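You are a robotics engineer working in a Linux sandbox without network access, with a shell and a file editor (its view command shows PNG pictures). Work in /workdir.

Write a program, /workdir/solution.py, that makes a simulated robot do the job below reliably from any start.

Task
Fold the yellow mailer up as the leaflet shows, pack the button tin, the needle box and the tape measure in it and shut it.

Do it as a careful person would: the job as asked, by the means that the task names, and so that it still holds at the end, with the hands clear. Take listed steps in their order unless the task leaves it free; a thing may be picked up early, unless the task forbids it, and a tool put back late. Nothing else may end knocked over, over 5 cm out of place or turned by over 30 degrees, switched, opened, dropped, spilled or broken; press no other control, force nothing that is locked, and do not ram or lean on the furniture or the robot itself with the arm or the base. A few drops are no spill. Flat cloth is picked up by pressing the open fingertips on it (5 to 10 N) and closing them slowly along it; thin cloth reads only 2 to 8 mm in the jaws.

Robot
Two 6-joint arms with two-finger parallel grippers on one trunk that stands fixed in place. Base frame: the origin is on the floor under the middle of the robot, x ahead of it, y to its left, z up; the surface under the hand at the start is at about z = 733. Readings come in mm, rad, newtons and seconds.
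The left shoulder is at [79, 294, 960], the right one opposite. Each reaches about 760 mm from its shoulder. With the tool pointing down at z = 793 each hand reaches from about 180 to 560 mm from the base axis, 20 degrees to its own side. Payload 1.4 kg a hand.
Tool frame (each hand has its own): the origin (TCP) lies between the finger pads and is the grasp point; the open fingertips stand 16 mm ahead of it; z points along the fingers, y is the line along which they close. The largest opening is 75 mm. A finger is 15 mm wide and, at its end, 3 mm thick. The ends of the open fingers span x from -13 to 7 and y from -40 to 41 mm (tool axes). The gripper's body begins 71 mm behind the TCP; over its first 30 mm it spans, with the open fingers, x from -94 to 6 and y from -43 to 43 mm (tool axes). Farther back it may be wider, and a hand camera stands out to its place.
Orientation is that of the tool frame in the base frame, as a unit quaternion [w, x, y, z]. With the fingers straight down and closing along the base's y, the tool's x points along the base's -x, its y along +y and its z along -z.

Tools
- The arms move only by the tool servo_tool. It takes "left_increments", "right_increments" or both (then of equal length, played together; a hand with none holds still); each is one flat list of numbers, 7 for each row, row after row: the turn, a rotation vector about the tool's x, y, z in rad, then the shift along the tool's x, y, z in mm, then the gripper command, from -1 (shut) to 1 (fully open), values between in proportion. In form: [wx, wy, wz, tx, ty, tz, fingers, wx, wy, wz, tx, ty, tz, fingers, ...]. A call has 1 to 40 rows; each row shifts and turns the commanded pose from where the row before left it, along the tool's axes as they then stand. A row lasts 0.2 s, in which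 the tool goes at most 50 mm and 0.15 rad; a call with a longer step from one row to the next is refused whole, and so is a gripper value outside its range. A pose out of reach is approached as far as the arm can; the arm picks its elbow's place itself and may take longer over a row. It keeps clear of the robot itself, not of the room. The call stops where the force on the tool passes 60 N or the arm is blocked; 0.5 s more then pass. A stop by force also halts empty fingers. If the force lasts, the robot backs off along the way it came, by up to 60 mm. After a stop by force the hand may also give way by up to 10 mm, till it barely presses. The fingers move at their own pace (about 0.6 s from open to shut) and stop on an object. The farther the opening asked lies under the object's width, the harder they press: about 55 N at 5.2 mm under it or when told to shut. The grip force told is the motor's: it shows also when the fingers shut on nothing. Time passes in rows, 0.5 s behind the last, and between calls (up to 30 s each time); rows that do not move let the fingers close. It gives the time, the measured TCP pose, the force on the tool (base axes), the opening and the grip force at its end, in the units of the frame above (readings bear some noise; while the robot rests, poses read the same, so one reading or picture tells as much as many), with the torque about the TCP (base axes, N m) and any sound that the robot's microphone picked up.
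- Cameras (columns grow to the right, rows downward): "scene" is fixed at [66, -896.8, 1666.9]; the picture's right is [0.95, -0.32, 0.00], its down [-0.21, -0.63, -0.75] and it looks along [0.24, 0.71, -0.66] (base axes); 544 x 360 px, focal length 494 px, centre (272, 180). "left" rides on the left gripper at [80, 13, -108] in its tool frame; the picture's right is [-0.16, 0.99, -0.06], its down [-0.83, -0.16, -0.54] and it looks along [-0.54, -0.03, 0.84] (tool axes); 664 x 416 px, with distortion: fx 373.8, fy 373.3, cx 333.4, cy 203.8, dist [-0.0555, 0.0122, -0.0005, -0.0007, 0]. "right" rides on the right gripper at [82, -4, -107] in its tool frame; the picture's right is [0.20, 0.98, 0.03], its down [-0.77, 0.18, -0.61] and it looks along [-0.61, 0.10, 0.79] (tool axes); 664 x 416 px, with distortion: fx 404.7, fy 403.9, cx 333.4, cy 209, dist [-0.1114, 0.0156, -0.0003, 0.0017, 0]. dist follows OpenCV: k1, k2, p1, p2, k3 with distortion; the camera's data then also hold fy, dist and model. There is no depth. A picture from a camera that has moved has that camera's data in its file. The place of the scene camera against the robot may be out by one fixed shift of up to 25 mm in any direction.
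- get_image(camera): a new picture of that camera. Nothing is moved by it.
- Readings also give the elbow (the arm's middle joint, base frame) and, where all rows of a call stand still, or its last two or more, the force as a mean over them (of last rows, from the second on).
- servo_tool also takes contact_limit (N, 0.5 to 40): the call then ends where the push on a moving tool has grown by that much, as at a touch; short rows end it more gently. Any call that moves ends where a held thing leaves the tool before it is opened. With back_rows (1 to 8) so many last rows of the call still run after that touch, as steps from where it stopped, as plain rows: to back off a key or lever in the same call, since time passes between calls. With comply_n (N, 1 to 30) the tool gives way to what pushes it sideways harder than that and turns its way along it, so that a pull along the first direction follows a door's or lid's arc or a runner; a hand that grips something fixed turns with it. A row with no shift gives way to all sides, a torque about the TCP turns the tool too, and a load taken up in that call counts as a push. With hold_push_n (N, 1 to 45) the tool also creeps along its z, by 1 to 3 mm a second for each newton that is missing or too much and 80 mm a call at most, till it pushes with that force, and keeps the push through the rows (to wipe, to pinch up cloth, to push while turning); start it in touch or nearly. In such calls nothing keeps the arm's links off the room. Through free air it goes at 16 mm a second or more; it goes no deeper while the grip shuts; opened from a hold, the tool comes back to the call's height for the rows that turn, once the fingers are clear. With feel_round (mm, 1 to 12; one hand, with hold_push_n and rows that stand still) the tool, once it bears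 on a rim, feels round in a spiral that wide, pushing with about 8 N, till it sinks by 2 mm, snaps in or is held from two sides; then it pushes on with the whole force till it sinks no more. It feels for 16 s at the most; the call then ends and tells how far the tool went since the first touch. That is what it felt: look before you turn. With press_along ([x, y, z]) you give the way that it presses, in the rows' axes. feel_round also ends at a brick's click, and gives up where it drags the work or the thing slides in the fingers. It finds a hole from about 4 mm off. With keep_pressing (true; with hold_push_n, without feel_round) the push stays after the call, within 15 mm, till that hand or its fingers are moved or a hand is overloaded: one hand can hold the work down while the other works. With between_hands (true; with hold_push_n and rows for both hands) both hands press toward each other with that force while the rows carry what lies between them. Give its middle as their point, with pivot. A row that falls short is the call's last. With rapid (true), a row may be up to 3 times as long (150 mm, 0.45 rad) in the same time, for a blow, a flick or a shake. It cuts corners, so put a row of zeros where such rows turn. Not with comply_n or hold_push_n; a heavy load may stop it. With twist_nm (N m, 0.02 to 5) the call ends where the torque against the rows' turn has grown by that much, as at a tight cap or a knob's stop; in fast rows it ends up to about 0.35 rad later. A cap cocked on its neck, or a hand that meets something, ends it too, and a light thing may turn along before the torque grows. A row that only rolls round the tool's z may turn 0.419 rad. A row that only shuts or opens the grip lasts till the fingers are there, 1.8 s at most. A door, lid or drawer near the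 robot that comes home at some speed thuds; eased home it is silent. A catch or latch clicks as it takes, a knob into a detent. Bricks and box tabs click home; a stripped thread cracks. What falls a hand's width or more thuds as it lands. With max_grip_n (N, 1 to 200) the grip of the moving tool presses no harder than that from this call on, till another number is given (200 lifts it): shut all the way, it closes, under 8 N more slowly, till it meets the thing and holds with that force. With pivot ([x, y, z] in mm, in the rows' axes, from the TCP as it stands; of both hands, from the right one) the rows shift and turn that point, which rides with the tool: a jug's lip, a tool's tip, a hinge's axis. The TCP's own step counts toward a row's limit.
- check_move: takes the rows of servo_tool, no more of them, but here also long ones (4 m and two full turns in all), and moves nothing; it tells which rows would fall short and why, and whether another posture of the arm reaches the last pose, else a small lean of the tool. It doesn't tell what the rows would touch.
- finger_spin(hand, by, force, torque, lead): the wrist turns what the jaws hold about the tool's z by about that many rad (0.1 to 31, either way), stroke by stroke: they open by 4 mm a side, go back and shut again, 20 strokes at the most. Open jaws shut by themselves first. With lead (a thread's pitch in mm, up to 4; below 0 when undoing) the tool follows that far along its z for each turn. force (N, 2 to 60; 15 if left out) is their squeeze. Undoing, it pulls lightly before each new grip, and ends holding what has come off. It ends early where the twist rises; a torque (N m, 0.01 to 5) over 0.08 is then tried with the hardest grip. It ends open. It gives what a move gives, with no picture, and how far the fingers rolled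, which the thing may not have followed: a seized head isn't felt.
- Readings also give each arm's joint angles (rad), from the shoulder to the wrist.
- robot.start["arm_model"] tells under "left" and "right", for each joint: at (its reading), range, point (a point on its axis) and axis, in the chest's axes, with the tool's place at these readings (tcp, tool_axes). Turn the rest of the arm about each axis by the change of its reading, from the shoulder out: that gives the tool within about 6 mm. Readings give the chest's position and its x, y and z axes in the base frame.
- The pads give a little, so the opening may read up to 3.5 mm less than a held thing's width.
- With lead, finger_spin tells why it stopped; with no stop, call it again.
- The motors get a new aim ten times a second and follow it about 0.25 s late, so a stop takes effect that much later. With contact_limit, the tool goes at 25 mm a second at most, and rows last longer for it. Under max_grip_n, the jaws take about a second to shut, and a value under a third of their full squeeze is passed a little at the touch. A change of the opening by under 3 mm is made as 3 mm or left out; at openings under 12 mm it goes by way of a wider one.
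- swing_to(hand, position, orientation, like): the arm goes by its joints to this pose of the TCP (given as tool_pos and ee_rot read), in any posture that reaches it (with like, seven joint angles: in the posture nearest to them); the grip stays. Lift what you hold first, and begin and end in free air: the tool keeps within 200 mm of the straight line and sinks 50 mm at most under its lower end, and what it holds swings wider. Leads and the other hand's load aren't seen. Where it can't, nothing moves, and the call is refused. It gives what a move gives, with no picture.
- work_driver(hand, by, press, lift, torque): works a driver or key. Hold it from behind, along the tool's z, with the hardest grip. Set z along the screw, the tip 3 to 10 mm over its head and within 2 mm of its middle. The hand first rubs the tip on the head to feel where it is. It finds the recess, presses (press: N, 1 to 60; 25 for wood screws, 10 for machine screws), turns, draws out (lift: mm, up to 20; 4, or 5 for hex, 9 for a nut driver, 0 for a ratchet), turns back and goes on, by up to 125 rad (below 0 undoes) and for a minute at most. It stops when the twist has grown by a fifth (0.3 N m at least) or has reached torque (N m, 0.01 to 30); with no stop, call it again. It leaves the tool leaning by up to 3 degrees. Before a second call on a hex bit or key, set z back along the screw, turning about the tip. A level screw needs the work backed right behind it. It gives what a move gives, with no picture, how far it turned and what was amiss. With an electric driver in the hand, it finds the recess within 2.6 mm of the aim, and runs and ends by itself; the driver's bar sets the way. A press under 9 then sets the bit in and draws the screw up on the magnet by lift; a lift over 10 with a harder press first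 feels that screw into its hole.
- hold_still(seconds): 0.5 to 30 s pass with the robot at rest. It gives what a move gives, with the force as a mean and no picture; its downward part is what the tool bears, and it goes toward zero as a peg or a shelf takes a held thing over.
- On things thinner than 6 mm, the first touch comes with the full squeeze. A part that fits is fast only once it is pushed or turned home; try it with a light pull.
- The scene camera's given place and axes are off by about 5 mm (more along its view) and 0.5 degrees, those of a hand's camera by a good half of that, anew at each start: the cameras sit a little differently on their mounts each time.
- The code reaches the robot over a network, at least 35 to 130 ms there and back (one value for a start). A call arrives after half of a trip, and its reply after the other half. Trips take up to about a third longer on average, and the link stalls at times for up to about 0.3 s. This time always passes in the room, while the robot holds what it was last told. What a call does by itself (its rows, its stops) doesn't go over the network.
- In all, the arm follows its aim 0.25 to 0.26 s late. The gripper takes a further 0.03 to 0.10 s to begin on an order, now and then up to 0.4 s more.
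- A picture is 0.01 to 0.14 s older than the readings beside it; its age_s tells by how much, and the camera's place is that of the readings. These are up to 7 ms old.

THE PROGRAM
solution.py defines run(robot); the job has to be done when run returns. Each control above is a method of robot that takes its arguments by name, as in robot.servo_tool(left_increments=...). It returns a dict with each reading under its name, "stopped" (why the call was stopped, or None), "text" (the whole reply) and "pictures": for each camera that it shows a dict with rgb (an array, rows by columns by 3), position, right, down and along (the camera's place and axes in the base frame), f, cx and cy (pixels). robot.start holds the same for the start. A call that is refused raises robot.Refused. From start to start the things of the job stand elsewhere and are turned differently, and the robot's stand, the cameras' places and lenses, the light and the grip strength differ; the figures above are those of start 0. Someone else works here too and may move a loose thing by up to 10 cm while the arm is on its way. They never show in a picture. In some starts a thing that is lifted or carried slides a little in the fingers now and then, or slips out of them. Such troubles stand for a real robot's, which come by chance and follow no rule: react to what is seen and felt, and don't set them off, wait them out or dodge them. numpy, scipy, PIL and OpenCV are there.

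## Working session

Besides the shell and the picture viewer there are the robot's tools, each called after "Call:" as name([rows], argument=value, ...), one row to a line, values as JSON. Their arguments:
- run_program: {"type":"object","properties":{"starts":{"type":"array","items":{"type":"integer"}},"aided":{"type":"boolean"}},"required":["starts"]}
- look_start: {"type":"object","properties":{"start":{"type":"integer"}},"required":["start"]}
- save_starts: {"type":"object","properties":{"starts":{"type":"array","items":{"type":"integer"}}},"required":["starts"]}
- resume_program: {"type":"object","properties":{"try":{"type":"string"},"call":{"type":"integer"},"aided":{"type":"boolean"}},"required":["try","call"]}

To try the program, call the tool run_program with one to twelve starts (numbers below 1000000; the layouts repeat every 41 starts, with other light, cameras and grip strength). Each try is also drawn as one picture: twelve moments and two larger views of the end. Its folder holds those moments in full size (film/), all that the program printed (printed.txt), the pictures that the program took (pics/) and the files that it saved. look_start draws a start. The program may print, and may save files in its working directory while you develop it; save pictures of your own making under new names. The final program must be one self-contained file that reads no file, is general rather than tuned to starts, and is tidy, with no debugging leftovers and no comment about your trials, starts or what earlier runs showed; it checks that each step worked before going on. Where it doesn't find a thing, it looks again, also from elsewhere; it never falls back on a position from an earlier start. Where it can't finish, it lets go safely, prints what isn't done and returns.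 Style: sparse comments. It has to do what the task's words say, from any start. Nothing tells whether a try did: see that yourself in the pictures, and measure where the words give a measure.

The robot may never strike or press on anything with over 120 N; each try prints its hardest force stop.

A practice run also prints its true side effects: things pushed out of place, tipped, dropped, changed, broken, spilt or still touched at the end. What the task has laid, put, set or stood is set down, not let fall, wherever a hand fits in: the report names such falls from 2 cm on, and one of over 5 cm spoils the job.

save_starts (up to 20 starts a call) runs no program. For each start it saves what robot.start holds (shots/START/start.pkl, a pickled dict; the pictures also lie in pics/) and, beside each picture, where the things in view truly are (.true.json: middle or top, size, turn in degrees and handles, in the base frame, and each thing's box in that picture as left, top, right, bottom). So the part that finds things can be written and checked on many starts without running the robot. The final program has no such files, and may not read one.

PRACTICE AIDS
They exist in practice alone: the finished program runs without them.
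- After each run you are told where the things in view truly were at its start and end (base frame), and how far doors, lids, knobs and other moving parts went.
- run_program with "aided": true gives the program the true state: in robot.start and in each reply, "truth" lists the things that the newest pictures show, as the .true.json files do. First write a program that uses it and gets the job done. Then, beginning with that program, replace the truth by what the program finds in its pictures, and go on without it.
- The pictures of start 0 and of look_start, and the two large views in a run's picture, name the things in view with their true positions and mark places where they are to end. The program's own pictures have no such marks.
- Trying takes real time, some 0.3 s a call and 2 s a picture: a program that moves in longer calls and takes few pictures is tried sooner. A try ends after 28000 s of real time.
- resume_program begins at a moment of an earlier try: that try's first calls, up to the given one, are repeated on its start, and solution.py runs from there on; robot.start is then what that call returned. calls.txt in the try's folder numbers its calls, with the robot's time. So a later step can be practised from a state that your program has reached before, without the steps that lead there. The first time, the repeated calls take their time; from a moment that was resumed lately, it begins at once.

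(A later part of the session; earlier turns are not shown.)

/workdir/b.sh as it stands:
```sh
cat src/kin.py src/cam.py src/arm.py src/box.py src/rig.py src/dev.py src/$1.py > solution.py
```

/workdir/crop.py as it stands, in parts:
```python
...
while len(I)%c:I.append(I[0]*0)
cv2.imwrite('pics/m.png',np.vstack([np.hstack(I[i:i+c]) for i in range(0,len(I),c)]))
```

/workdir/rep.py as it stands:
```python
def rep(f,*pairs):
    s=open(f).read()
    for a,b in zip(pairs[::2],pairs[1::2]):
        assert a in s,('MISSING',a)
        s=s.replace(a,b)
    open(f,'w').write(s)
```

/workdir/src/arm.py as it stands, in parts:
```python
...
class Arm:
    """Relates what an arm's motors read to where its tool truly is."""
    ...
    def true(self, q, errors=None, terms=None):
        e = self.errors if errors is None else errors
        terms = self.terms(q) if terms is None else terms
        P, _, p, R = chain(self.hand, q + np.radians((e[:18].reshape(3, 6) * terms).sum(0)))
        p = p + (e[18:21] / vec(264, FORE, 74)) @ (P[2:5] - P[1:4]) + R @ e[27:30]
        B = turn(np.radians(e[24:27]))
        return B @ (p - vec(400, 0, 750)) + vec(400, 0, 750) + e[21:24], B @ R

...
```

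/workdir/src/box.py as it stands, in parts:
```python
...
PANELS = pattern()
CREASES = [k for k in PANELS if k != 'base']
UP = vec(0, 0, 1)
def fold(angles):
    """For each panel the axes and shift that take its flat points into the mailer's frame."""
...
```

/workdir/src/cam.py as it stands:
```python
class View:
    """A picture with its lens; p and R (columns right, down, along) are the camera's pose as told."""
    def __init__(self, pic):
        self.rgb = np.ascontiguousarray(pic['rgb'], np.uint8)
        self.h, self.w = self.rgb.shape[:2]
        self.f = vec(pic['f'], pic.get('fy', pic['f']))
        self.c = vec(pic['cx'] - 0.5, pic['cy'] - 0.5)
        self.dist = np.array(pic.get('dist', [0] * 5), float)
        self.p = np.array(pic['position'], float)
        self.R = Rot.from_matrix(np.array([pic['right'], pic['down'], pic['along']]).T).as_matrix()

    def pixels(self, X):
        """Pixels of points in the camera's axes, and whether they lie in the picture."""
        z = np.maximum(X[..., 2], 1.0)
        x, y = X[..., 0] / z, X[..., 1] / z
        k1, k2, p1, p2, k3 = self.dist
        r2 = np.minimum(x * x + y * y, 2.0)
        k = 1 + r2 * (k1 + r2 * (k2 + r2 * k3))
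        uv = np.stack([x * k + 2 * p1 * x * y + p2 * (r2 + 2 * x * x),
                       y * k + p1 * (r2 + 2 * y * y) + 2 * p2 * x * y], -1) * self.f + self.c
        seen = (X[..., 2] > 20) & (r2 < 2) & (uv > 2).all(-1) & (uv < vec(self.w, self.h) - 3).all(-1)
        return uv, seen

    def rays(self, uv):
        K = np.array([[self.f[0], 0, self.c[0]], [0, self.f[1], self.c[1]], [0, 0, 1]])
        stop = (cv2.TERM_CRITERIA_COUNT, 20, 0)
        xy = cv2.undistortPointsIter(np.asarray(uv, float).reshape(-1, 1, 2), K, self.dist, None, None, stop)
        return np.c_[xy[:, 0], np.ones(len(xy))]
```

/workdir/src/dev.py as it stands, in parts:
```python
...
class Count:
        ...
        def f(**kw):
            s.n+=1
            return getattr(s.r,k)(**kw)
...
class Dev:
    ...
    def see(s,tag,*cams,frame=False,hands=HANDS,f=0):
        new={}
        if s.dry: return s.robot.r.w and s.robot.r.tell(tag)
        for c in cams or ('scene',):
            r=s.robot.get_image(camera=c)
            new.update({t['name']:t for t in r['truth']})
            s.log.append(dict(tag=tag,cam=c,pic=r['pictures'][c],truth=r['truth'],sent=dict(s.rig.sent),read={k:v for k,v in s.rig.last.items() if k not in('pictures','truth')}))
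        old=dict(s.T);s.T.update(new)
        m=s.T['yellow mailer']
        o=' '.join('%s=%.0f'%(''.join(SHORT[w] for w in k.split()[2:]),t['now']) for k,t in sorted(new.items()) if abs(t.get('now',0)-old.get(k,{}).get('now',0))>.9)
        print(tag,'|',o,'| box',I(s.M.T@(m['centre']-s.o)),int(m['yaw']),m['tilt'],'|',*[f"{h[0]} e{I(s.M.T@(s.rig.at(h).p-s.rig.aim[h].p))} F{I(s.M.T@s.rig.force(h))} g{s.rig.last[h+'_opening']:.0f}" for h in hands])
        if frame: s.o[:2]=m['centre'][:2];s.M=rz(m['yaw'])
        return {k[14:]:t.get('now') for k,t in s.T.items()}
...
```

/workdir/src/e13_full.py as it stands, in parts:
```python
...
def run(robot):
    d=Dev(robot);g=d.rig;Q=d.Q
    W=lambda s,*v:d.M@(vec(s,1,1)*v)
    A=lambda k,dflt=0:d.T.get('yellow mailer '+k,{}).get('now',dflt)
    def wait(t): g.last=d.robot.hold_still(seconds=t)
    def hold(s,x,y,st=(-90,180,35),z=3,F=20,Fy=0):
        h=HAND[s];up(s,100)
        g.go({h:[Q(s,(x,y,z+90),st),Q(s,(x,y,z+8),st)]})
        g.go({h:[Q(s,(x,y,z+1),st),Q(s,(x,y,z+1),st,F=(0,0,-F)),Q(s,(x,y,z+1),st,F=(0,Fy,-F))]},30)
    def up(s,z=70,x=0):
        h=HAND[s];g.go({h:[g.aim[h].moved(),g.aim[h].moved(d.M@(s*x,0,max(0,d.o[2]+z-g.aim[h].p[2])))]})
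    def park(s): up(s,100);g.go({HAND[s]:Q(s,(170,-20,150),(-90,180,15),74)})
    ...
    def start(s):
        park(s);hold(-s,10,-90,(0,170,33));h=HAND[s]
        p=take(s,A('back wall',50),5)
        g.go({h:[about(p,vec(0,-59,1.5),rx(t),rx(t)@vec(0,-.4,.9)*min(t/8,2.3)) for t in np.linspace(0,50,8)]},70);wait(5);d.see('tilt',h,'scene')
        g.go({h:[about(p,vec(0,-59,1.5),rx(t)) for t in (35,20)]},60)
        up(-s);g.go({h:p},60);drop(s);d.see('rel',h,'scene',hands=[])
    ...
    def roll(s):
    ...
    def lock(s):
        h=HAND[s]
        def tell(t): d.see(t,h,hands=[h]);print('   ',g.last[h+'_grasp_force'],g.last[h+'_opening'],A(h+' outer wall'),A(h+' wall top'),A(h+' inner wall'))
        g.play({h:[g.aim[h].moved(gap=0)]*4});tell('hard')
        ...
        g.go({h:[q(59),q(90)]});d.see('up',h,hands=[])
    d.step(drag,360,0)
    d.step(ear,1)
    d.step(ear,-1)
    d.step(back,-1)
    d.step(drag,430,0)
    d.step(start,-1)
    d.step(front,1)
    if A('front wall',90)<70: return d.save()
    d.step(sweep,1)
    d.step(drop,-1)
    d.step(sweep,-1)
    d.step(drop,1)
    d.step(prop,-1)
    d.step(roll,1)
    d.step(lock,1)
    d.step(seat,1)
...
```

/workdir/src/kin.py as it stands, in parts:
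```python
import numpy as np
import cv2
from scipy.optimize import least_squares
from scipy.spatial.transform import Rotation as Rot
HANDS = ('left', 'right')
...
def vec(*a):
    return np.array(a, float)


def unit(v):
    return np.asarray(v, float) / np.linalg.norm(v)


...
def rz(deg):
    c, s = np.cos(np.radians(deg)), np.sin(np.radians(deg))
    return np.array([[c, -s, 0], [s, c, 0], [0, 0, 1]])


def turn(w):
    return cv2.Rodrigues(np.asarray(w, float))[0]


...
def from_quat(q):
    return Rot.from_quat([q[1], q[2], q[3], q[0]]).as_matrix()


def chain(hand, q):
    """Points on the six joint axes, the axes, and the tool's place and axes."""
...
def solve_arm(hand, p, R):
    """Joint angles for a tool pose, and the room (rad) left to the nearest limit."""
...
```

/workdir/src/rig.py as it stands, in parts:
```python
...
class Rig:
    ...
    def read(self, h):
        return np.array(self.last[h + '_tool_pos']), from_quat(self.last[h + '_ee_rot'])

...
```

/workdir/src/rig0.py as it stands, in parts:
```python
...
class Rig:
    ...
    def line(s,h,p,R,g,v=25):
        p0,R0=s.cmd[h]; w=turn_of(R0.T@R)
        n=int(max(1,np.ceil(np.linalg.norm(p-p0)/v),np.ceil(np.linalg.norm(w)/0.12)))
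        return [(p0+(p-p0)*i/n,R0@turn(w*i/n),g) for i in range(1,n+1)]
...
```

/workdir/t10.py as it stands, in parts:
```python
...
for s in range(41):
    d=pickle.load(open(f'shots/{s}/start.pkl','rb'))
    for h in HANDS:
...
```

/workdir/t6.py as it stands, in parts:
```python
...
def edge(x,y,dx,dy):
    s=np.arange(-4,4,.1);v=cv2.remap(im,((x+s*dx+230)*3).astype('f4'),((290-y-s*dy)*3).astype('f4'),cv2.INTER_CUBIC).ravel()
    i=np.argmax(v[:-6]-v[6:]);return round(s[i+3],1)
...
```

View /workdir/pics/mosaic.png

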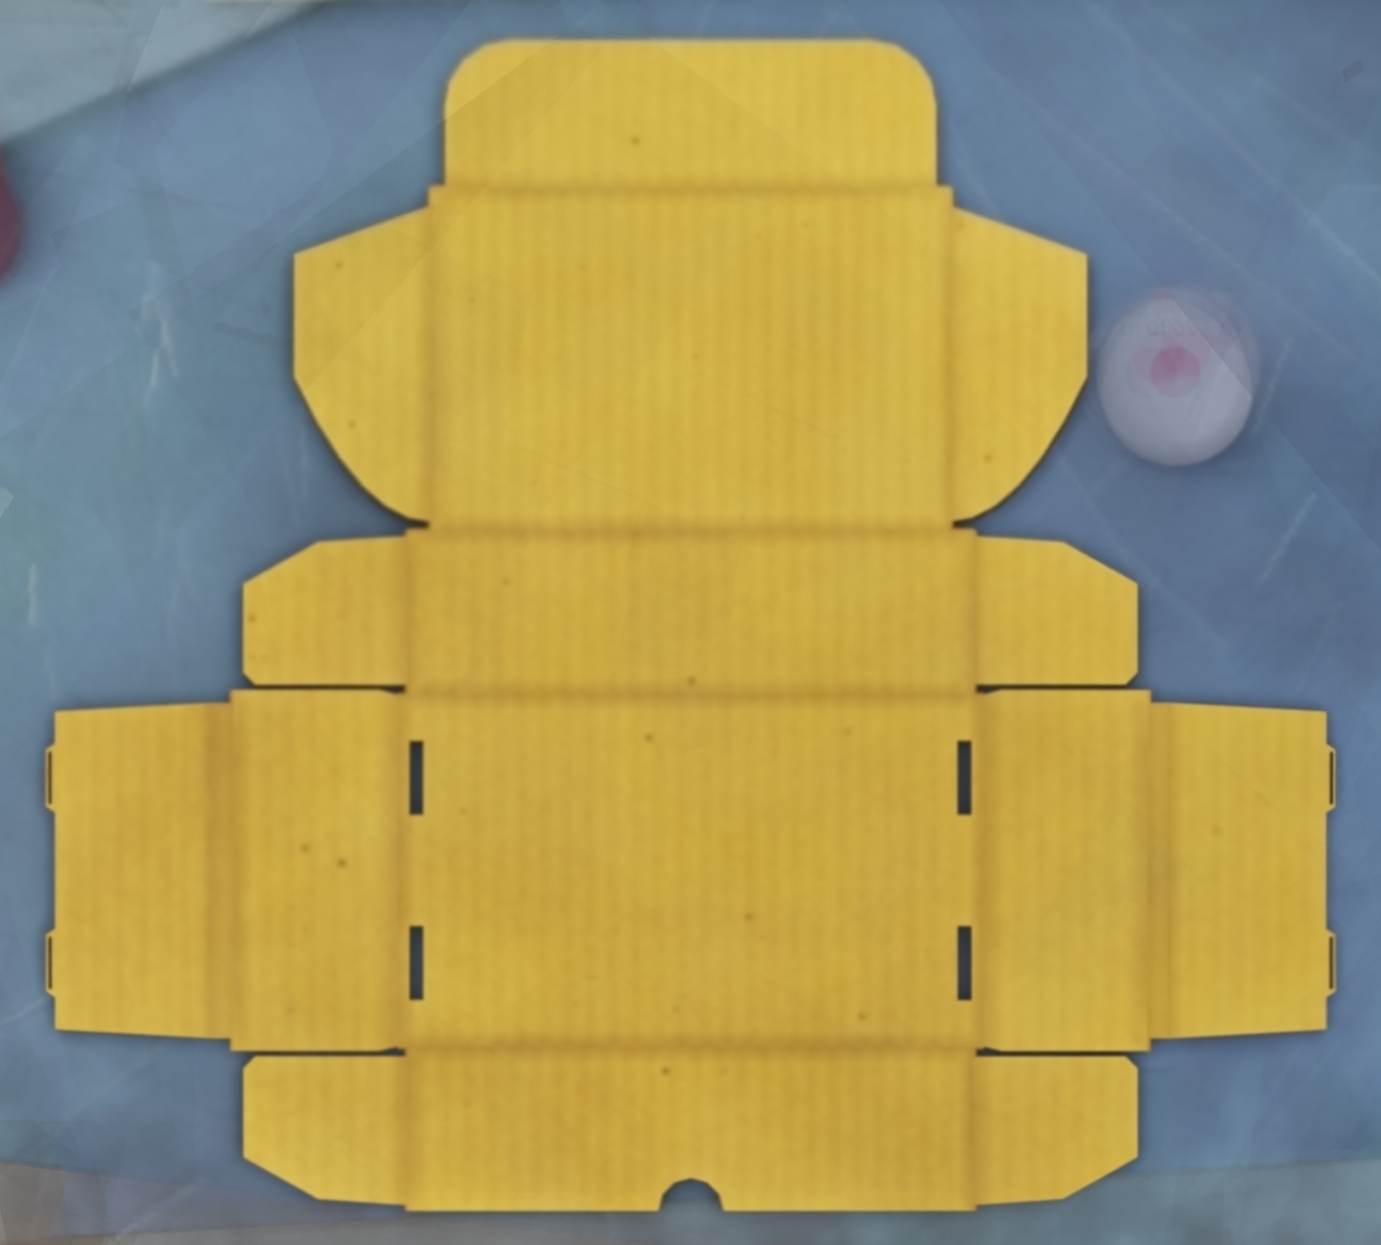

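```bash
cd /workdir && cat > t23.py <<'E'
import pickle,sys,json,glob
exec(open('src/kin.py').read()+open('src/cam.py').read())
ims=[]
for s in map(int,sys.argv[1:]):
    d=pickle.load(open(f'shots/{s}/start.pkl','rb'));v=View(d['pictures']['scene'])
    X,Y=np.meshgrid(np.arange(1000,0,-4.),np.arange(750,-750,-4.),indexing='ij')
    uv,ok=v.pixels((np.stack([X,Y,X*0+735],-1)-v.p)@v.R)
    im=cv2.remap(v.rgb[:,:,::-1],uv.astype('f4'),None,1)*ok[...,None].astype('u1')
    cv2.circle(im,(187,(1000-420)//4),61,(255,255,255),1);cv2.putText(im,'%d %s'%(s,v.p.round(-1)/10),(3,14),0,.45,(255,255,255));ims.append(im)
cv2.imwrite('pics/m.png',np.vstack([np.hstack(ims[i:i+5]) for i in range(0,len(ims),5)]))
E
python3 t23.py $(seq 0 19)
```

```text
(no output)
```

View /workdir/pics/m.png

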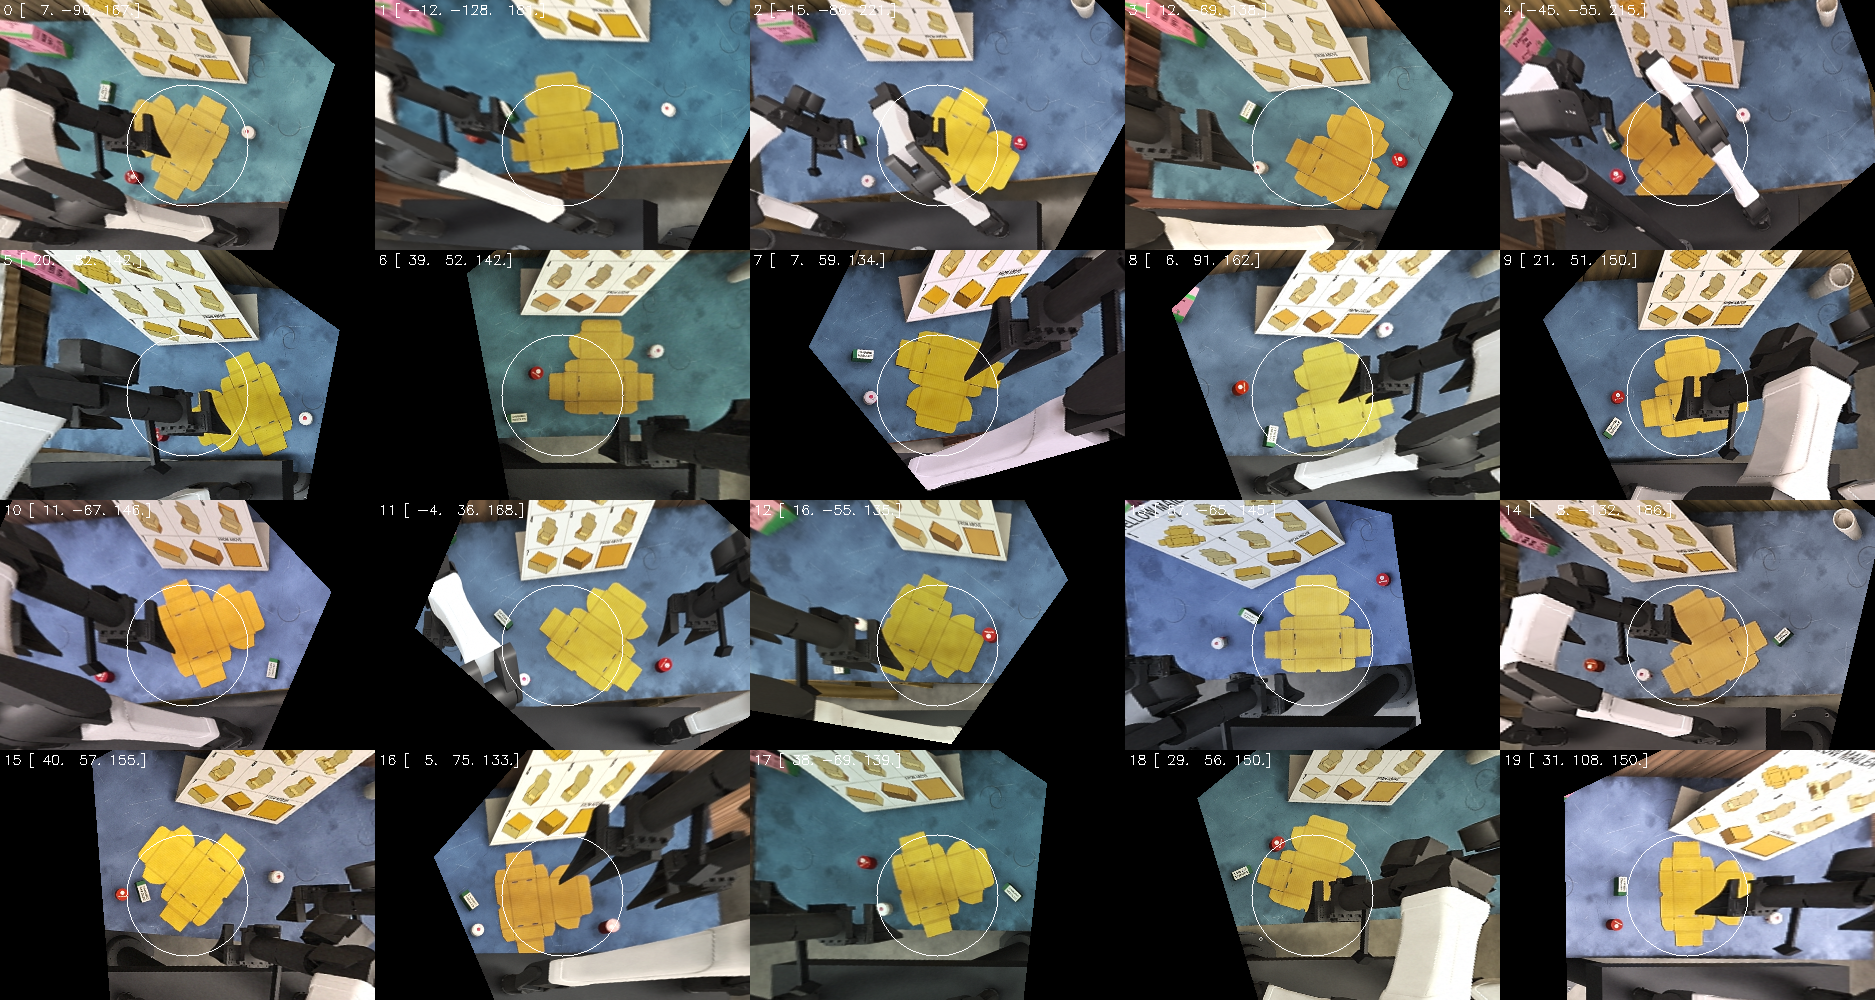

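```bash
cd /workdir && cat > src/track.py <<'E'


def survey_pattern():
    """A raster that tells the panels at each millimetre of the blank, and points along all their edges."""
    raster, rows = np.zeros((600, 600), np.int32), []
    outlines = [o[:, :2].astype('f4') for *_, o in PANELS.values()]
    for i, o in enumerate(outlines):
        inside = cv2.fillPoly(np.zeros((600, 600), 'u1'), [np.round(o + 300).astype('i4')], 1)
        raster |= cv2.dilate(inside, np.ones((3, 3))).astype('i4') << i
    slot = np.array([(-2.2, -12.15), (-2.2, 12.15), (2.2, 12.15), (2.2, -12.15)])
    for i, o in [*enumerate(outlines), *[(0, slot + (x, y)) for x in (-91.5, 91.5) for y in (-30.85, 30.85)]]:
        for a, b in zip(o, np.roll(o, -1, 0)):
            n, (tx, ty) = int(np.linalg.norm(b - a) / 4), unit(b - a)
            for x, y in a + np.outer(np.arange(n) + 0.5, b - a) / max(n, 1):
                beyond = [j for j, other in enumerate(outlines)
                          if j != i and cv2.pointPolygonTest(other, (x + ty / 2, y - tx / 2), False) > 0]
                if not (abs(x) > 211 and 18 < abs(y) < 44):
                    rows.append((x, y, 0, ty, -tx, 0, i, (beyond + [i])[0]))
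    rows = np.array(rows)
    return raster, rows[:, :3], rows[:, 3:6], rows[:, 6].astype(int), rows[:, 7].astype(int)


RASTER, EDGE, OUTWARD, OWNER, BEYOND = survey_pattern()
PLACE = ('x', 'y', 'yaw')


def frames(state):
    """The axes and shifts of all panels in the base frame."""
    R, t = map(np.array, zip(*fold(state).values()))
    M = rz(state['yaw'])
    return M @ R, t @ M.T + vec(state['x'], state['y'], state['z'])


def carry(panels, owner, points):
    return np.einsum('nij,nj->ni', panels[0][owner], points) + panels[1][owner]


def shown_edges(view, panels):
    """The edge points that a view shows: flat place, panel, pixel, normal, and whether card lies behind."""
    R, t = panels
    eye = np.einsum('kji,kj->ki', R, view.p - t)
    ray = eye[OWNER] - EDGE
    reach = np.linalg.norm(ray, axis=1)
    across, face, crease = (ray * OUTWARD).sum(1), np.sign(ray[:, 2]), OWNER != BEYOND
    round_off = (abs(ray[:, 2:]) * OUTWARD - np.outer(across * face, UP)) / np.hypot(across, ray[:, 2])[:, None]
    flat = EDGE + 1.5 * np.where(crease[:, None], round_off, np.outer(face, UP))
    X = carry(panels, OWNER, flat)
    uv, ok = view.project(X)
    ok &= (abs(ray[:, 2]) > 0.06 * reach) & ~(crease & (face * eye[BEYOND, 2] > 0))
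    local = (X[None] - t[:, None]) @ R
    share = eye[:, None, 2] / (eye[:, None, 2] - local[..., 2] + 1e-9)
    cell = np.clip(eye[:, None, :2] + share[..., None] * (local - eye[:, None])[..., :2] + 300.5, 0, 599).astype(int)
    k = np.arange(len(R))[:, None]
    hit = (RASTER[cell[..., 1], cell[..., 0]] >> k & 1 > 0) & (k != OWNER) & (k != BEYOND) & (share > 0)
    ok &= ~(hit & (share < 1 - 1 / reach)).any(0)
    along = view.project(carry(panels, OWNER, flat + np.cross(UP, OUTWARD)))[0] - uv
    length = np.linalg.norm(along, axis=1) + 1e-9
    ok &= length * reach > 0.3 * view.f[0]
    normal = along[:, ::-1] * (-1, 1) * (face / length)[:, None]
    return flat[ok], OWNER[ok], uv[ok], normal[ok], (hit.any(0) & (crease | (across < 0.3 * reach)))[ok]


def edge_strength(view, uv, normal, either, radius):
    """How much each pixel along the normals looks like the card's edge."""
    steps = np.arange(-radius - 3, radius + 3.1, 0.5)
    grid = (uv[:, None] + normal[:, None] * steps[:, None]).astype('f4')
    rgb, card, free = (cv2.remap(layer, grid, None, cv2.INTER_LINEAR) for layer in (view.smooth, view.card, view.free))
    jump = rgb[:, 4:-8] - rgb[:, 8:-4]
    fits = (jump[..., 0] > jump[..., 2]) | either[:, None]
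    clear = np.minimum(free[:, :-12], free[:, 12:]) > 0.99
    return np.linalg.norm(jump, axis=2) / (rgb[:, :-12, 0] + 60) * fits * clear * card[:, :-12], steps[6:-6]


def silhouette(view, panels):
    uv = np.round(view.project(carry(panels, OWNER, EDGE))[0] * 8 - 4).clip(-3e4, 3e4).astype('i4')
    mask = np.zeros(view.votes.shape, 'u1')
    for outline in np.split(uv, np.flatnonzero(np.diff(OWNER)) + 1)[:-1]:
        cv2.fillPoly(mask, [outline], 1, shift=4)
    return mask > 0


def likeness(views, state, slack):
    """Grows with the card that the model covers and with its edges that are met within slack pixels."""
    panels, total = frames(state), 0.0
    for view in views:
        total += view.votes[silhouette(view, panels)].sum() / 15
        if slack:
            _, _, uv, normal, either = shown_edges(view, panels)
            if len(uv):
                strength, steps = edge_strength(view, uv, normal, either, slack)
                met = (np.minimum(strength / 0.12, 1) * (1 - 0.5 * (steps / slack) ** 2)).max(1)
                total += (met - 0.35 * view.free[uv[:, 1].astype(int), uv[:, 0].astype(int)]).sum()
    return total


def climb(score, x, steps):
    """Hill climbing along each axis, with ever shorter steps."""
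    x, best = np.array(x, float), score(x)
    for step in steps:
        for _ in range(12):
            trials = [x + sign * step * axis for axis in np.eye(len(x)) for sign in (1, -1)]
            values = [score(trial) for trial in trials]
            if max(values) <= best:
                break
            x, best = trials[np.argmax(values)], max(values)
    return x


def search(views, state, ranges):
    """Tries each named crease through its range."""
    state = dict(state)
    for _ in range(min(len(ranges), 2)):
        for name, (low, high) in ranges.items():
            state[name] = max(np.arange(low, high + 0.1, 2.5), key=lambda a: likeness(views, {**state, name: a}, 5))
    return state


def refine(views, state, spread, wobble=(0.7, 0.25), radii=(10, 7, 5, 3, 2.5, 2.5)):
    """Fits the named values and the cameras' poses to the edges; gives them with their covariance."""
    names = list(spread)
    prior = np.r_[list(spread.values()), np.tile(np.repeat(wobble, 3), len(views))]
    x = np.zeros(len(prior))

    def unpack(x):
        moved = {**state, **{k: state[k] + d for k, d in zip(names, x)}}
        return moved, [view.nudged(d) for view, d in zip(views, x[len(names):].reshape(-1, 6))]

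    def misses(x):
        moved, cameras = unpack(x)
        panels = frames(moved)
        return np.concatenate([((cameras[i].project(carry(panels, owner, flat))[0] - goal) * normal).sum(1)
                               for i, flat, owner, goal, normal in found] + [[]])

    for radius in radii:
        moved, cameras = unpack(x)
        found, expected = [], 1
        for i, view in enumerate(cameras):
            flat, owner, uv, normal, either = shown_edges(view, frames(moved))
            if len(uv):
                strength, steps = edge_strength(view, uv, normal, either, radius)
                peak = (np.sqrt(strength) * np.exp(-0.5 * (steps / radius) ** 2))[:, 1:-1]
                peak = (peak * (strength[:, 1:-1] >= np.maximum(strength[:, 2:], strength[:, :-2]))).argmax(1) + 1
                a, b, c = (strength[np.arange(len(uv)), peak + d] for d in (-1, 0, 1))
                ok = (b > 0.05) & (b >= np.maximum(a, c))
                goal = uv + normal * (steps[peak] + 0.25 * (c - a) / (2 * b - a - c + 1e-6))[:, None]
                found.append((i, flat[ok], owner[ok], goal[ok], normal[ok]))
                expected += view.free[uv[:, 1].astype(int), uv[:, 0].astype(int)].sum()
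        miss = misses(x)
        J = np.array([(misses(x + 0.02 * axis) - miss) / 0.02 for axis in np.eye(len(x))]).T
        step = np.zeros(len(x))
        for scale in radius * vec(1, 0.6, 0.4, 0.3, 0.3):
            weight = 0.5 / (1 + ((miss + J @ step) / scale) ** 2) ** 2
            cover = np.linalg.inv((J.T * weight) @ J + np.diag(prior ** -2.0))
            step = -cover @ ((J.T * weight) @ miss + x / prior ** 2)
        x = x + step
    met = (abs(miss + J @ step) < 1.5).sum()
    return Fit(*unpack(x), cover, met, met / expected)
E
python3 - <<'E'
from rep import rep
rep('src/kin.py',"import numpy as np\nimport cv2\n","import copy\nfrom collections import namedtuple\n\nimport cv2\nimport numpy as np\n")
rep('src/track.py',"PLACE = ('x', 'y', 'yaw')\n","PLACE = ('x', 'y', 'yaw')\nFit = namedtuple('Fit', 'state views cover met share')\n")
s=open('src/cam.py').read()
s=s.replace('''.T).as_matrix()

''','''.T).as_matrix()
        self.smooth = cv2.GaussianBlur(self.rgb.astype('f4'), (0, 0), 0.7)
        r, g, b = cv2.split(cv2.GaussianBlur(self.smooth, (0, 0), 0.8))
        self.card = ((b < 0.6 * g - 8) & (g < 1.15 * r) & (g > 0.42 * r)).astype('f4')
        self.free = np.ones((self.h, self.w), 'f4')
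        self.hide([])

    def hide(self, solids):
        """Leaves out what these convex solids cover."""
        for corners in solids:
            X = (corners - self.p) @ self.R
            X = X[X[:, 2] > 20]
            if len(X) > 2:
                hull = cv2.convexHull(self.pixels(X)[0].astype('i4'))
                cv2.fillPoly(self.free, [hull], 0)
                cv2.polylines(self.free, [hull], True, 0, 12)
        lit = self.smooth.max(2) > 45
        self.votes = cv2.resize(np.where(self.card > 0, 1, -1.0 * lit) * self.free, None, fx=0.5, fy=0.5)

    def nudged(self, d):
        """The same picture from a camera shifted (mm) and turned (deg) in its own axes."""
        other = copy.copy(self)
        other.p, other.R = self.p + self.R @ d[:3], self.R @ turn(np.radians(d[3:]))
        return other

    def project(self, X):
        return self.pixels((X - self.p) @ self.R)

''',1)
open('src/cam.py','w').write(s)
E
cat >> src/arm.py <<'E'

    def camera(self, q, mount, errors=None, terms=None):
        e = self.errors if errors is None else errors
        p, R = self.true(q, e, terms)
        return p + R @ (mount[0] + e[30:33]), R @ turn(np.radians(e[33:])) @ mount[1]

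    def solids(self, q, gap):
        """Corners of convex solids around the fingers, the hand, its camera and the links."""
        p, R = self.true(q)
        finger = np.array([(x, gap / 2 + y, z) for z, back, thick in ((16, -6, 3), (-32, -50, 20), (-58, -92, 27))
                           for x in (6, back) for y in (0, thick)])
        cube = np.array([(x, y, z) for x in (-1, 1) for y in (-1, 1) for z in (-1, 1)])
        parts = [finger, finger * (1, -1, 1), cube * (52, 60, 22) + (-42, 0, -76), cube * 15 + (88, 0, -122)]
        P = chain(self.hand, q)[0]
        ends = [*P[1:5], p + R @ vec(-44, 0, -110)]
        ball = np.r_[np.eye(3), -np.eye(3), cube / 3 ** 0.5]
        return [part @ R.T + p for part in parts] + [np.r_[a + 48 * ball, b + 44 * ball] for a, b in zip(ends, ends[1:])]
E
cat > lib.py <<'E'
import pickle,sys,time,glob
exec(''.join(open(f'src/{k}.py').read() for k in 'kin cam arm box track'.split()))
np.set_printoptions(precision=2,suppress=True,linewidth=200)
NAME={k:'yellow mailer '+{'front':'front wall','back':'back wall','tuck':'tuck flap'}.get(k,k.replace('outer','outer wall').replace('inner','inner wall').replace('top','wall top').replace('wing','lid wing')) for k in CREASES}
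def draw(v,st,tag=''):
    im=v.rgb[:,:,::-1].copy();im[v.free<1]=im[v.free<1]//2+(60,0,0)
    _,_,uv,n,e=shown_edges(v,frames(st))
    for p,q,k in zip(uv,n,e): cv2.line(im,tuple((p*16).astype(int)),tuple(((p+4*q)*16).astype(int)),(255,255,0) if k else (0,0,255),1,cv2.LINE_AA,4)
    cv2.putText(im,str(tag),(3,16),0,.6,(255,255,255),2);return im
def sheet(ims,c=3,sc=1):
    ims=[cv2.resize(i,(int(664*sc),int(416*sc)),interpolation=cv2.INTER_AREA) for i in ims];ims+=[ims[0]*0]*(-len(ims)%c)
    cv2.imwrite('pics/m.png',np.vstack([np.hstack(ims[i:i+c]) for i in range(0,len(ims),c)]))
E
cat > t24.py <<'E'
exec(open('lib.py').read())
cal=pickle.load(open('devcal.pkl','rb'));arms={h:Arm(h) for h in HANDS}
for h in HANDS: arms[h].errors=cal['37',h]
def load(run):
    T={};out=[]
    for e in pickle.load(open(glob.glob(f'runs/{run}_start37/log.pkl')[0],'rb')):
        T.update({t['name']:t for t in e['truth']});h=e['cam']
        if h=='scene' or 'yellow mailer' not in T: continue
        rd={k:(np.array(e['read'][k+'_tool_pos']),from_quat(e['read'][k+'_ee_rot'])) for k in HANDS};q={k:solve_arm(k,*rd[k])[0] for k in HANDS}
        v=View(e['pic']);p,R=rd[h];v.p,v.R=arms[h].camera(q[h],(R.T@(v.p-p),R.T@v.R))
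        v.hide([s for k in HANDS for s in arms[k].solids(q[k],e['read'][k+'_opening'])[:3 if k==h else 9]])
        m=T['yellow mailer'];st=dict(x=m['centre'][0],y=m['centre'][1],z=739,yaw=m['yaw'],**{k:T.get(NAME[k],{}).get('now',None) for k in CREASES})
        out.append((e['tag'],h,v,st,np.linalg.norm(e['sent'][h][0]-p)))
    return out
if __name__=='__main__':
  for run in sys.argv[1:]:
    print(run,[(i,t,h[0]) for i,(t,h,v,st,w) in enumerate(load(run)) if w<9])
E
python3 t24.py 032 038 039 045 047 051 054 055 063 064
```

```text
032 [(0, 'drag', 'l'), (1, 'drag', 'r'), (3, 'over', 'r'), (4, 'rel', 'r'), (6, 'over', 'l'), (7, 'rel', 'l'), (8, 'took', 'l'), (10, 'rel', 'l'), (11, 'took', 'l'), (13, 'rel', 'l'), (14, 'took', 'l'), (16, 'rel', 'l'), (17, 'drag', 'l'), (18, 'drag', 'r'), (19, 'tilt', 'l'), (20, 'rel', 'l')]
038 [(0, 'in', 'r'), (1, 125, 'r'), (2, 'rel', 'r'), (3, 135, 'r'), (4, 'rel', 'r'), (5, 'over', 'r'), (6, 'rel', 'r'), (7, 'over', 'l'), (8, 'rel', 'l'), (10, 'rel', 'r'), (12, 'up', 'r'), (13, 'rel', 'r')]
039 [(0, 'in', 'r'), (2, 'rel', 'r'), (4, 'rel', 'r'), (6, 'rel', 'l'), (7, 'pry', 'r'), (8, 'up', 'r'), (9, 'rel', 'r'), (10, 'pry', 'l'), (11, 'up', 'l'), (12, 'rel', 'l'), (14, 'prop', 'r'), (15, 'a', 'r'), (16, 'b', 'r'), (18, 'c', 'r'), (20, 'd', 'r'), (22, 'e', 'r'), (24, 'rel', 'r')]
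045 [(0, 'tip', 'r'), (1, 'in', 'r'), (2, 'a', 'r'), (9, 15, 'r'), (10, 30, 'r'), (11, 200, 'r'), (12, 'rel', 'r')]
047 [(0, 'tip', 'r'), (1, 'in', 'r'), (2, 'a', 'r'), (9, 30, 'r'), (10, 12, 'r'), (11, 6, 'r'), (15, 'rel', 'r'), (16, 'up', 'r'), (20, 'up', 'r')]
051 [(0, 'up', 'r'), (4, 'up', 'r'), (6, 'f', 'l'), (7, 'tip', 'l'), (8, 'in', 'l'), (9, 'a', 'l'), (16, 'hard', 'l'), (17, '14', 'l'), (18, 'up', 'l'), (19, 'soft', 'l'), (23, 'rel', 'l'), (24, 'up', 'l'), (28, 'up', 'l')]
054 [(0, 'free', 'l'), (1, 'free', 'r'), (3, 'pinch', 'r'), (4, '115', 'r'), (5, 'rel', 'r'), (6, '90', 'r'), (8, 'sq', 'r'), (9, 'rel', 'r'), (10, 'free', 'l'), (11, 'free', 'r'), (12, 'pinch', 'l'), (14, '115', 'l'), (15, 'rel', 'l'), (16, '90', 'l'), (17, 'in', 'l'), (18, 'sq', 'l'), (19, 'rel', 'l'), (20, 'free', 'l'), (21, 'free', 'r'), (24, 'rel', 'r')]
055 [(1, 'pinch', 'r'), (2, '115', 'r'), (3, 'rel', 'r'), (4, 'in', 'r'), (5, 'sq', 'r'), (6, 'rel', 'r'), (7, 'free', 'l'), (8, 'free', 'r'), (9, 'pinch', 'l'), (11, '115', 'l'), (12, 'rel', 'l'), (13, 'in', 'l'), (14, 'sq', 'l'), (15, 'rel', 'l'), (16, 'free', 'l'), (17, 'free', 'r'), (20, 'rel', 'r'), (22, '45', 'l'), (24, 'stop', 'l'), (29, (63, 96), 'r'), (31, (66, 104), 'r'), (32, (66, 104), 'l'), (33, (69, 104), 'r'), (34, (69, 104), 'l'), (35, (72, 102), 'r'), (36, (72, 102), 'l'), (37, 'rel', 'r'), (38, 'rel', 'l')]
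063 [(3, (35, 56), 'r'), (5, (45, 57), 'r'), (7, (55, 58), 'r'), (9, 'str', 'r'), (11, (55, 58), 'r'), (14, (55, 72), 'l')]
064 [(1, 'b', 'l'), (2, 'c', 'l'), (3, (80, 2), 'l'), (4, (70, 3), 'l'), (8, 'up', 'l'), (9, 'late', 'l')]
```

```bash
cd /workdir && cat > t25.py <<'E'
__name__='x';exec(open('t24.py').read())
ims=[]
for run,idx,df in (('032',(0,4,16,17,18),0),('038',(4,6),0),('039',(14,),0),('051',(28,),90),('055',(16,17),90),('064',(9,),90)):
    L=load(run)
    for i in idx:
        tag,h,v,st,w=L[i];st={k:(df if (run=='064' or not any(w in k for w in('lid','wing','tuck'))) else 0) if x is None else x for k,x in st.items()}
        t=time.time();sp={k:4 for k in (*PLACE,*CREASES)};f=refine([v],st,sp)
        print(run,i,f.met,round(f.share,2),'%.2fs'%(time.time()-t),*['%s %.1f'%(k,f.state[k]-st[k]) for k in sp if abs(f.state[k]-st[k])>1])
        im=draw(f.views[0],f.state,(run,i));c=cv2.morphologyEx(v.card,cv2.MORPH_GRADIENT,np.ones((2,2)))>0;im[c&(im[...,2]<250)]=(0,255,0);ims.append(im)
sheet(ims,3,.9)
E
python3 t25.py
```

```text
032 0 213 0.98 0.06s x 1.3 tuck 2.8 left back ear 1.4
032 4 74 0.78 0.05s x 2.6 left outer 1.1 left back ear -1.3
032 16 54 0.96 0.05s x 1.2
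032 17 184 0.95 0.06s y -2.0 back -2.7 right back ear -2.1 left back ear 1.9
032 18 142 0.92 0.06s back -2.2 right back ear 2.0
038 4 57 0.76 0.05s x 2.8 front -1.9 left outer -2.9
038 6 116 0.89 0.06s x 1.2
039 14 166 0.84 0.06s front 3.0 right back ear 1.4 right front ear 2.3
051 28 81 0.84 0.06s lid 1.1 left outer 1.1
055 16 227 0.83 0.06s x -2.5 front 1.8 back -1.4 right outer 9.1
055 17 225 0.92 0.06s back 2.0 lid -2.4 left outer 9.0
064 9 244 0.88 0.06s x 1.4 y -2.1 back 2.3 lid -4.2 right outer 3.8
```

View /workdir/pics/m.png

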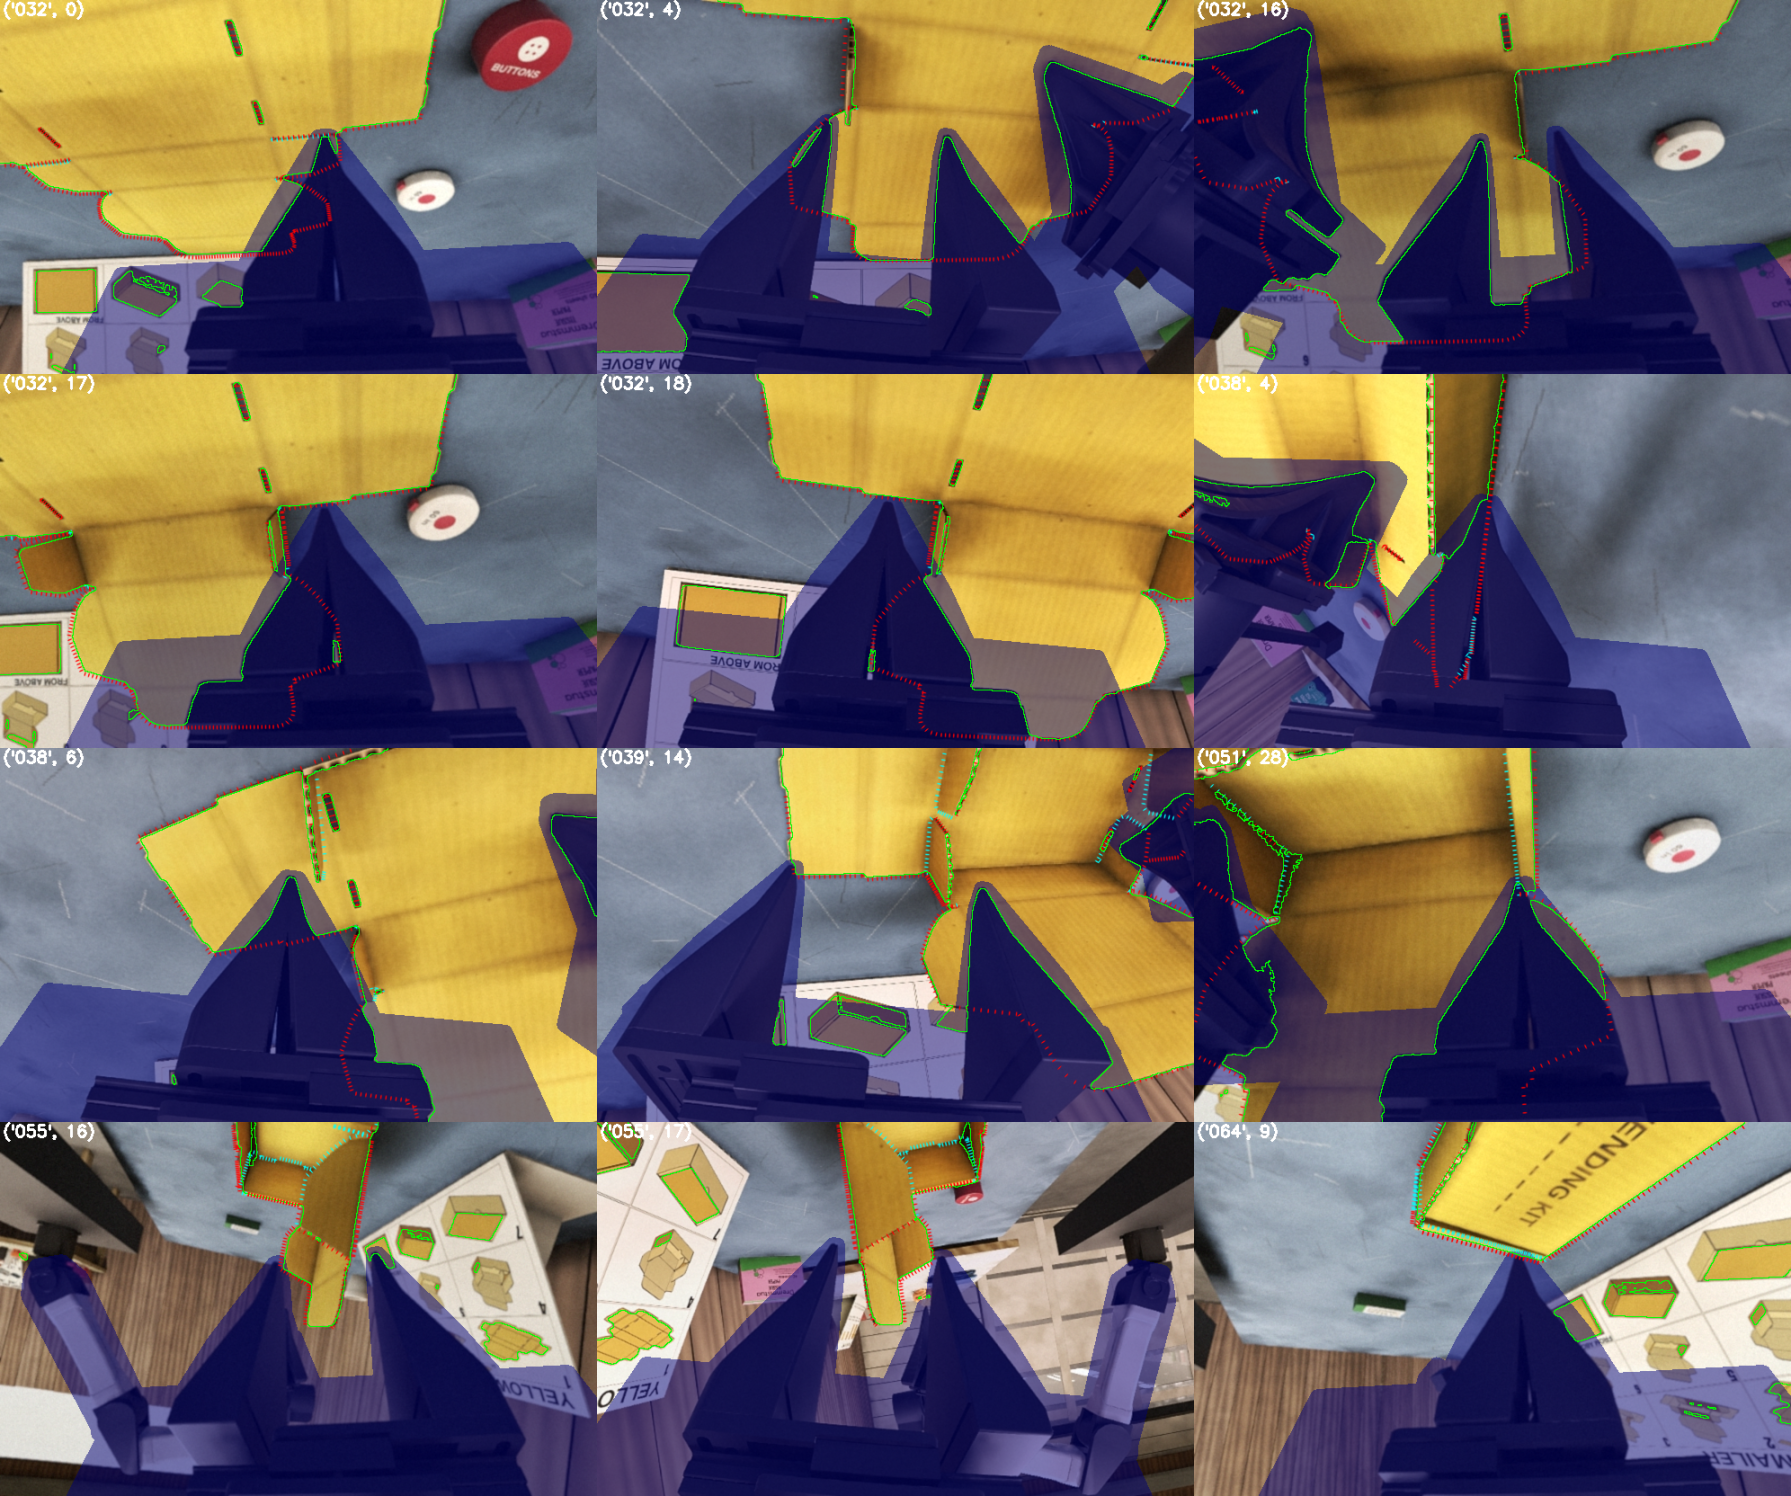

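```bash
cd /workdir && python3 - <<'E'
from rep import rep
rep('src/arm.py',"cube * (52, 60, 22) + (-42, 0, -76)","cube * (50, 50, 16) + (-44, 0, -82)")
E
ls shots/0 shots/0/pics; head -c 700 shots/0/pics/*scene.true.json; cat > t26.py <<'E'
exec(open('lib.py').read());import json
def truth(s):
    T={}
    for f in glob.glob(f'shots/{s}/pics/*.true.json'):
        j=json.load(open(f));T.update({t['name']:t for t in (j if isinstance(j,list) else j['things'])})
    return T
if __name__=='__main__':
  rows=[];tb=[]
  for s in range(41):
    d=pickle.load(open(f'shots/{s}/start.pkl','rb'));T=truth(s)
    if 'yellow mailer' not in T: continue
    m=T['yellow mailer'];c=m.get('centre',m.get('middle'));st=dict(x=c[0],y=c[1],z=c[2]-2,yaw=m['yaw'])
    for cam,pic in d['pictures'].items():
        v=View(pic);k=cv2.erode(silhouette(v,frames(st)).astype('u1'),np.ones((5,5) if cam=='scene' else (25,25)))>0
        p=v.smooth[::2,::2][:k.shape[0],:k.shape[1]][k];p=p[(p[:,0]-p[:,2]>40)]
        if len(p)>200: rows.append((s,cam=='scene',*np.median(p,0),np.percentile(p[:,2]/p[:,1],90),np.median(p[:,1]/p[:,0]),np.percentile(p[:,2]/p[:,0],90)))
  r=np.array(rows);print(len(r));print(r[np.argsort(-r[:,5])[:8]]);print(np.percentile(r,[0,5,50,95,100],axis=0))
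E
python3 t26.py
```

```text
shots/0:
pics
start.pkl

shots/0/pics:
000_left.json
000_left.png
000_left.true.json
000_right.json
000_right.png
000_right.true.json
000_scene.json
000_scene.png
000_scene.true.json
{"time_s": 0.0, "things": [{"name": "yellow mailer", "centre": [418.0, -3.0, 735.0], "size": [196.0, 118.0, 3.0], "yaw": -28.0, "tilt": 0, "foot_top_z": [733.0, 736.0], "box": [249, 185, 327, 224]}, {"name": "button tin", "centre": [293.0, 209.0, 746.0], "size": [53.0, 53.0, 25.0], "yaw": -171.0, "tilt": 0, "foot_top_z": [733.0, 758.0], "box": [216, 154, 234, 171]}, {"name": "yellow mailer inside", "top": [420.0, 1.0, 736.0], "size": [152.0, 91.0], "yaw": -28.0}, {"name": "needle box", "centre": [635.0, 321.0, 744.0], "size": [80.0, 34.0, 21.0], "yaw": 172.0, "tilt": 0, "foot_top_z": [733.0, 755.0], "box": [305, 115, 332, 128]}, {"name": "tape measure", "centre": [477.0, -244.0, 743.0], "siz120
[[ 34.     0.   229.14 187.98 103.46   0.57   0.82   0.47]
 [ 26.     0.   225.76 192.19  99.92   0.55   0.85   0.47]
 [ 25.     0.   220.47 183.08  95.91   0.54   0.83   0.45]
 [ 32.     1.   237.18 204.03 101.18   0.53   0.86   0.46]
 [ 13.     1.   208.55 185.8   90.97   0.53   0.89   0.48]
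 [ 40.     1.   209.54 174.65  88.14   0.52   0.83   0.44]
 [ 14.     1.   206.36 160.9   80.59   0.52   0.78   0.41]
 [ 36.     1.   215.25 168.22  84.03   0.52   0.78   0.42]]
[[  0.     0.   143.22 121.59  29.05   0.23   0.7    0.2 ]
 [  1.95   0.   176.06 139.21  44.23   0.29   0.75   0.25]
 [ 20.     0.   207.06 174.91  65.81   0.42   0.85   0.35]
 [ 38.05   1.   243.17 214.64  95.93   0.52   0.97   0.47]
 [ 40.     1.   254.59 230.73 103.74   0.57   1.14   0.48]]
```

```bash
cd /workdir && cat > t27.py <<'E'
import json,glob,cv2,numpy as np
rows=[]
for name in ('button tin','tape measure','needle box'):
    L=[]
    for s in range(41):
        best=None
        for cam in('left','right','scene'):
            for t in json.load(open(f'shots/{s}/pics/000_{cam}.true.json'))['things']:
                if t['name']==name:
                    b=t['box'];w=min(b[2]-b[0],b[3]-b[1])
                    if best is None or w>best[0]: best=(w,cam,b,t['tilt'])
        if not best: L.append(np.zeros((84,84,3),'u1'));continue
        _,cam,b,tl=best;im=cv2.imread(f'shots/{s}/pics/000_{cam}.png');w=int(max(b[2]-b[0],b[3]-b[1])*1.4)
        L.append(cv2.resize(cv2.getRectSubPix(im,(w,w),((b[0]+b[2])/2,(b[1]+b[3])/2)),(84,84)));cv2.putText(L[-1],'%d %s'%(s,tl or ''),(1,10),0,.35,(255,255,255))
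    L.append(L[0]*0);rows+=[np.hstack(L[:21]),np.hstack(L[21:])]
cv2.imwrite('pics/m.png',np.vstack(rows))
E
python3 t27.py
```

```text
Traceback (most recent call last):
  File "/workdir/t27.py", line 10, in <module>
    b=t['box'];w=min(b[2]-b[0],b[3]-b[1])
      ~^^^^^^^
KeyError: 'box'
```

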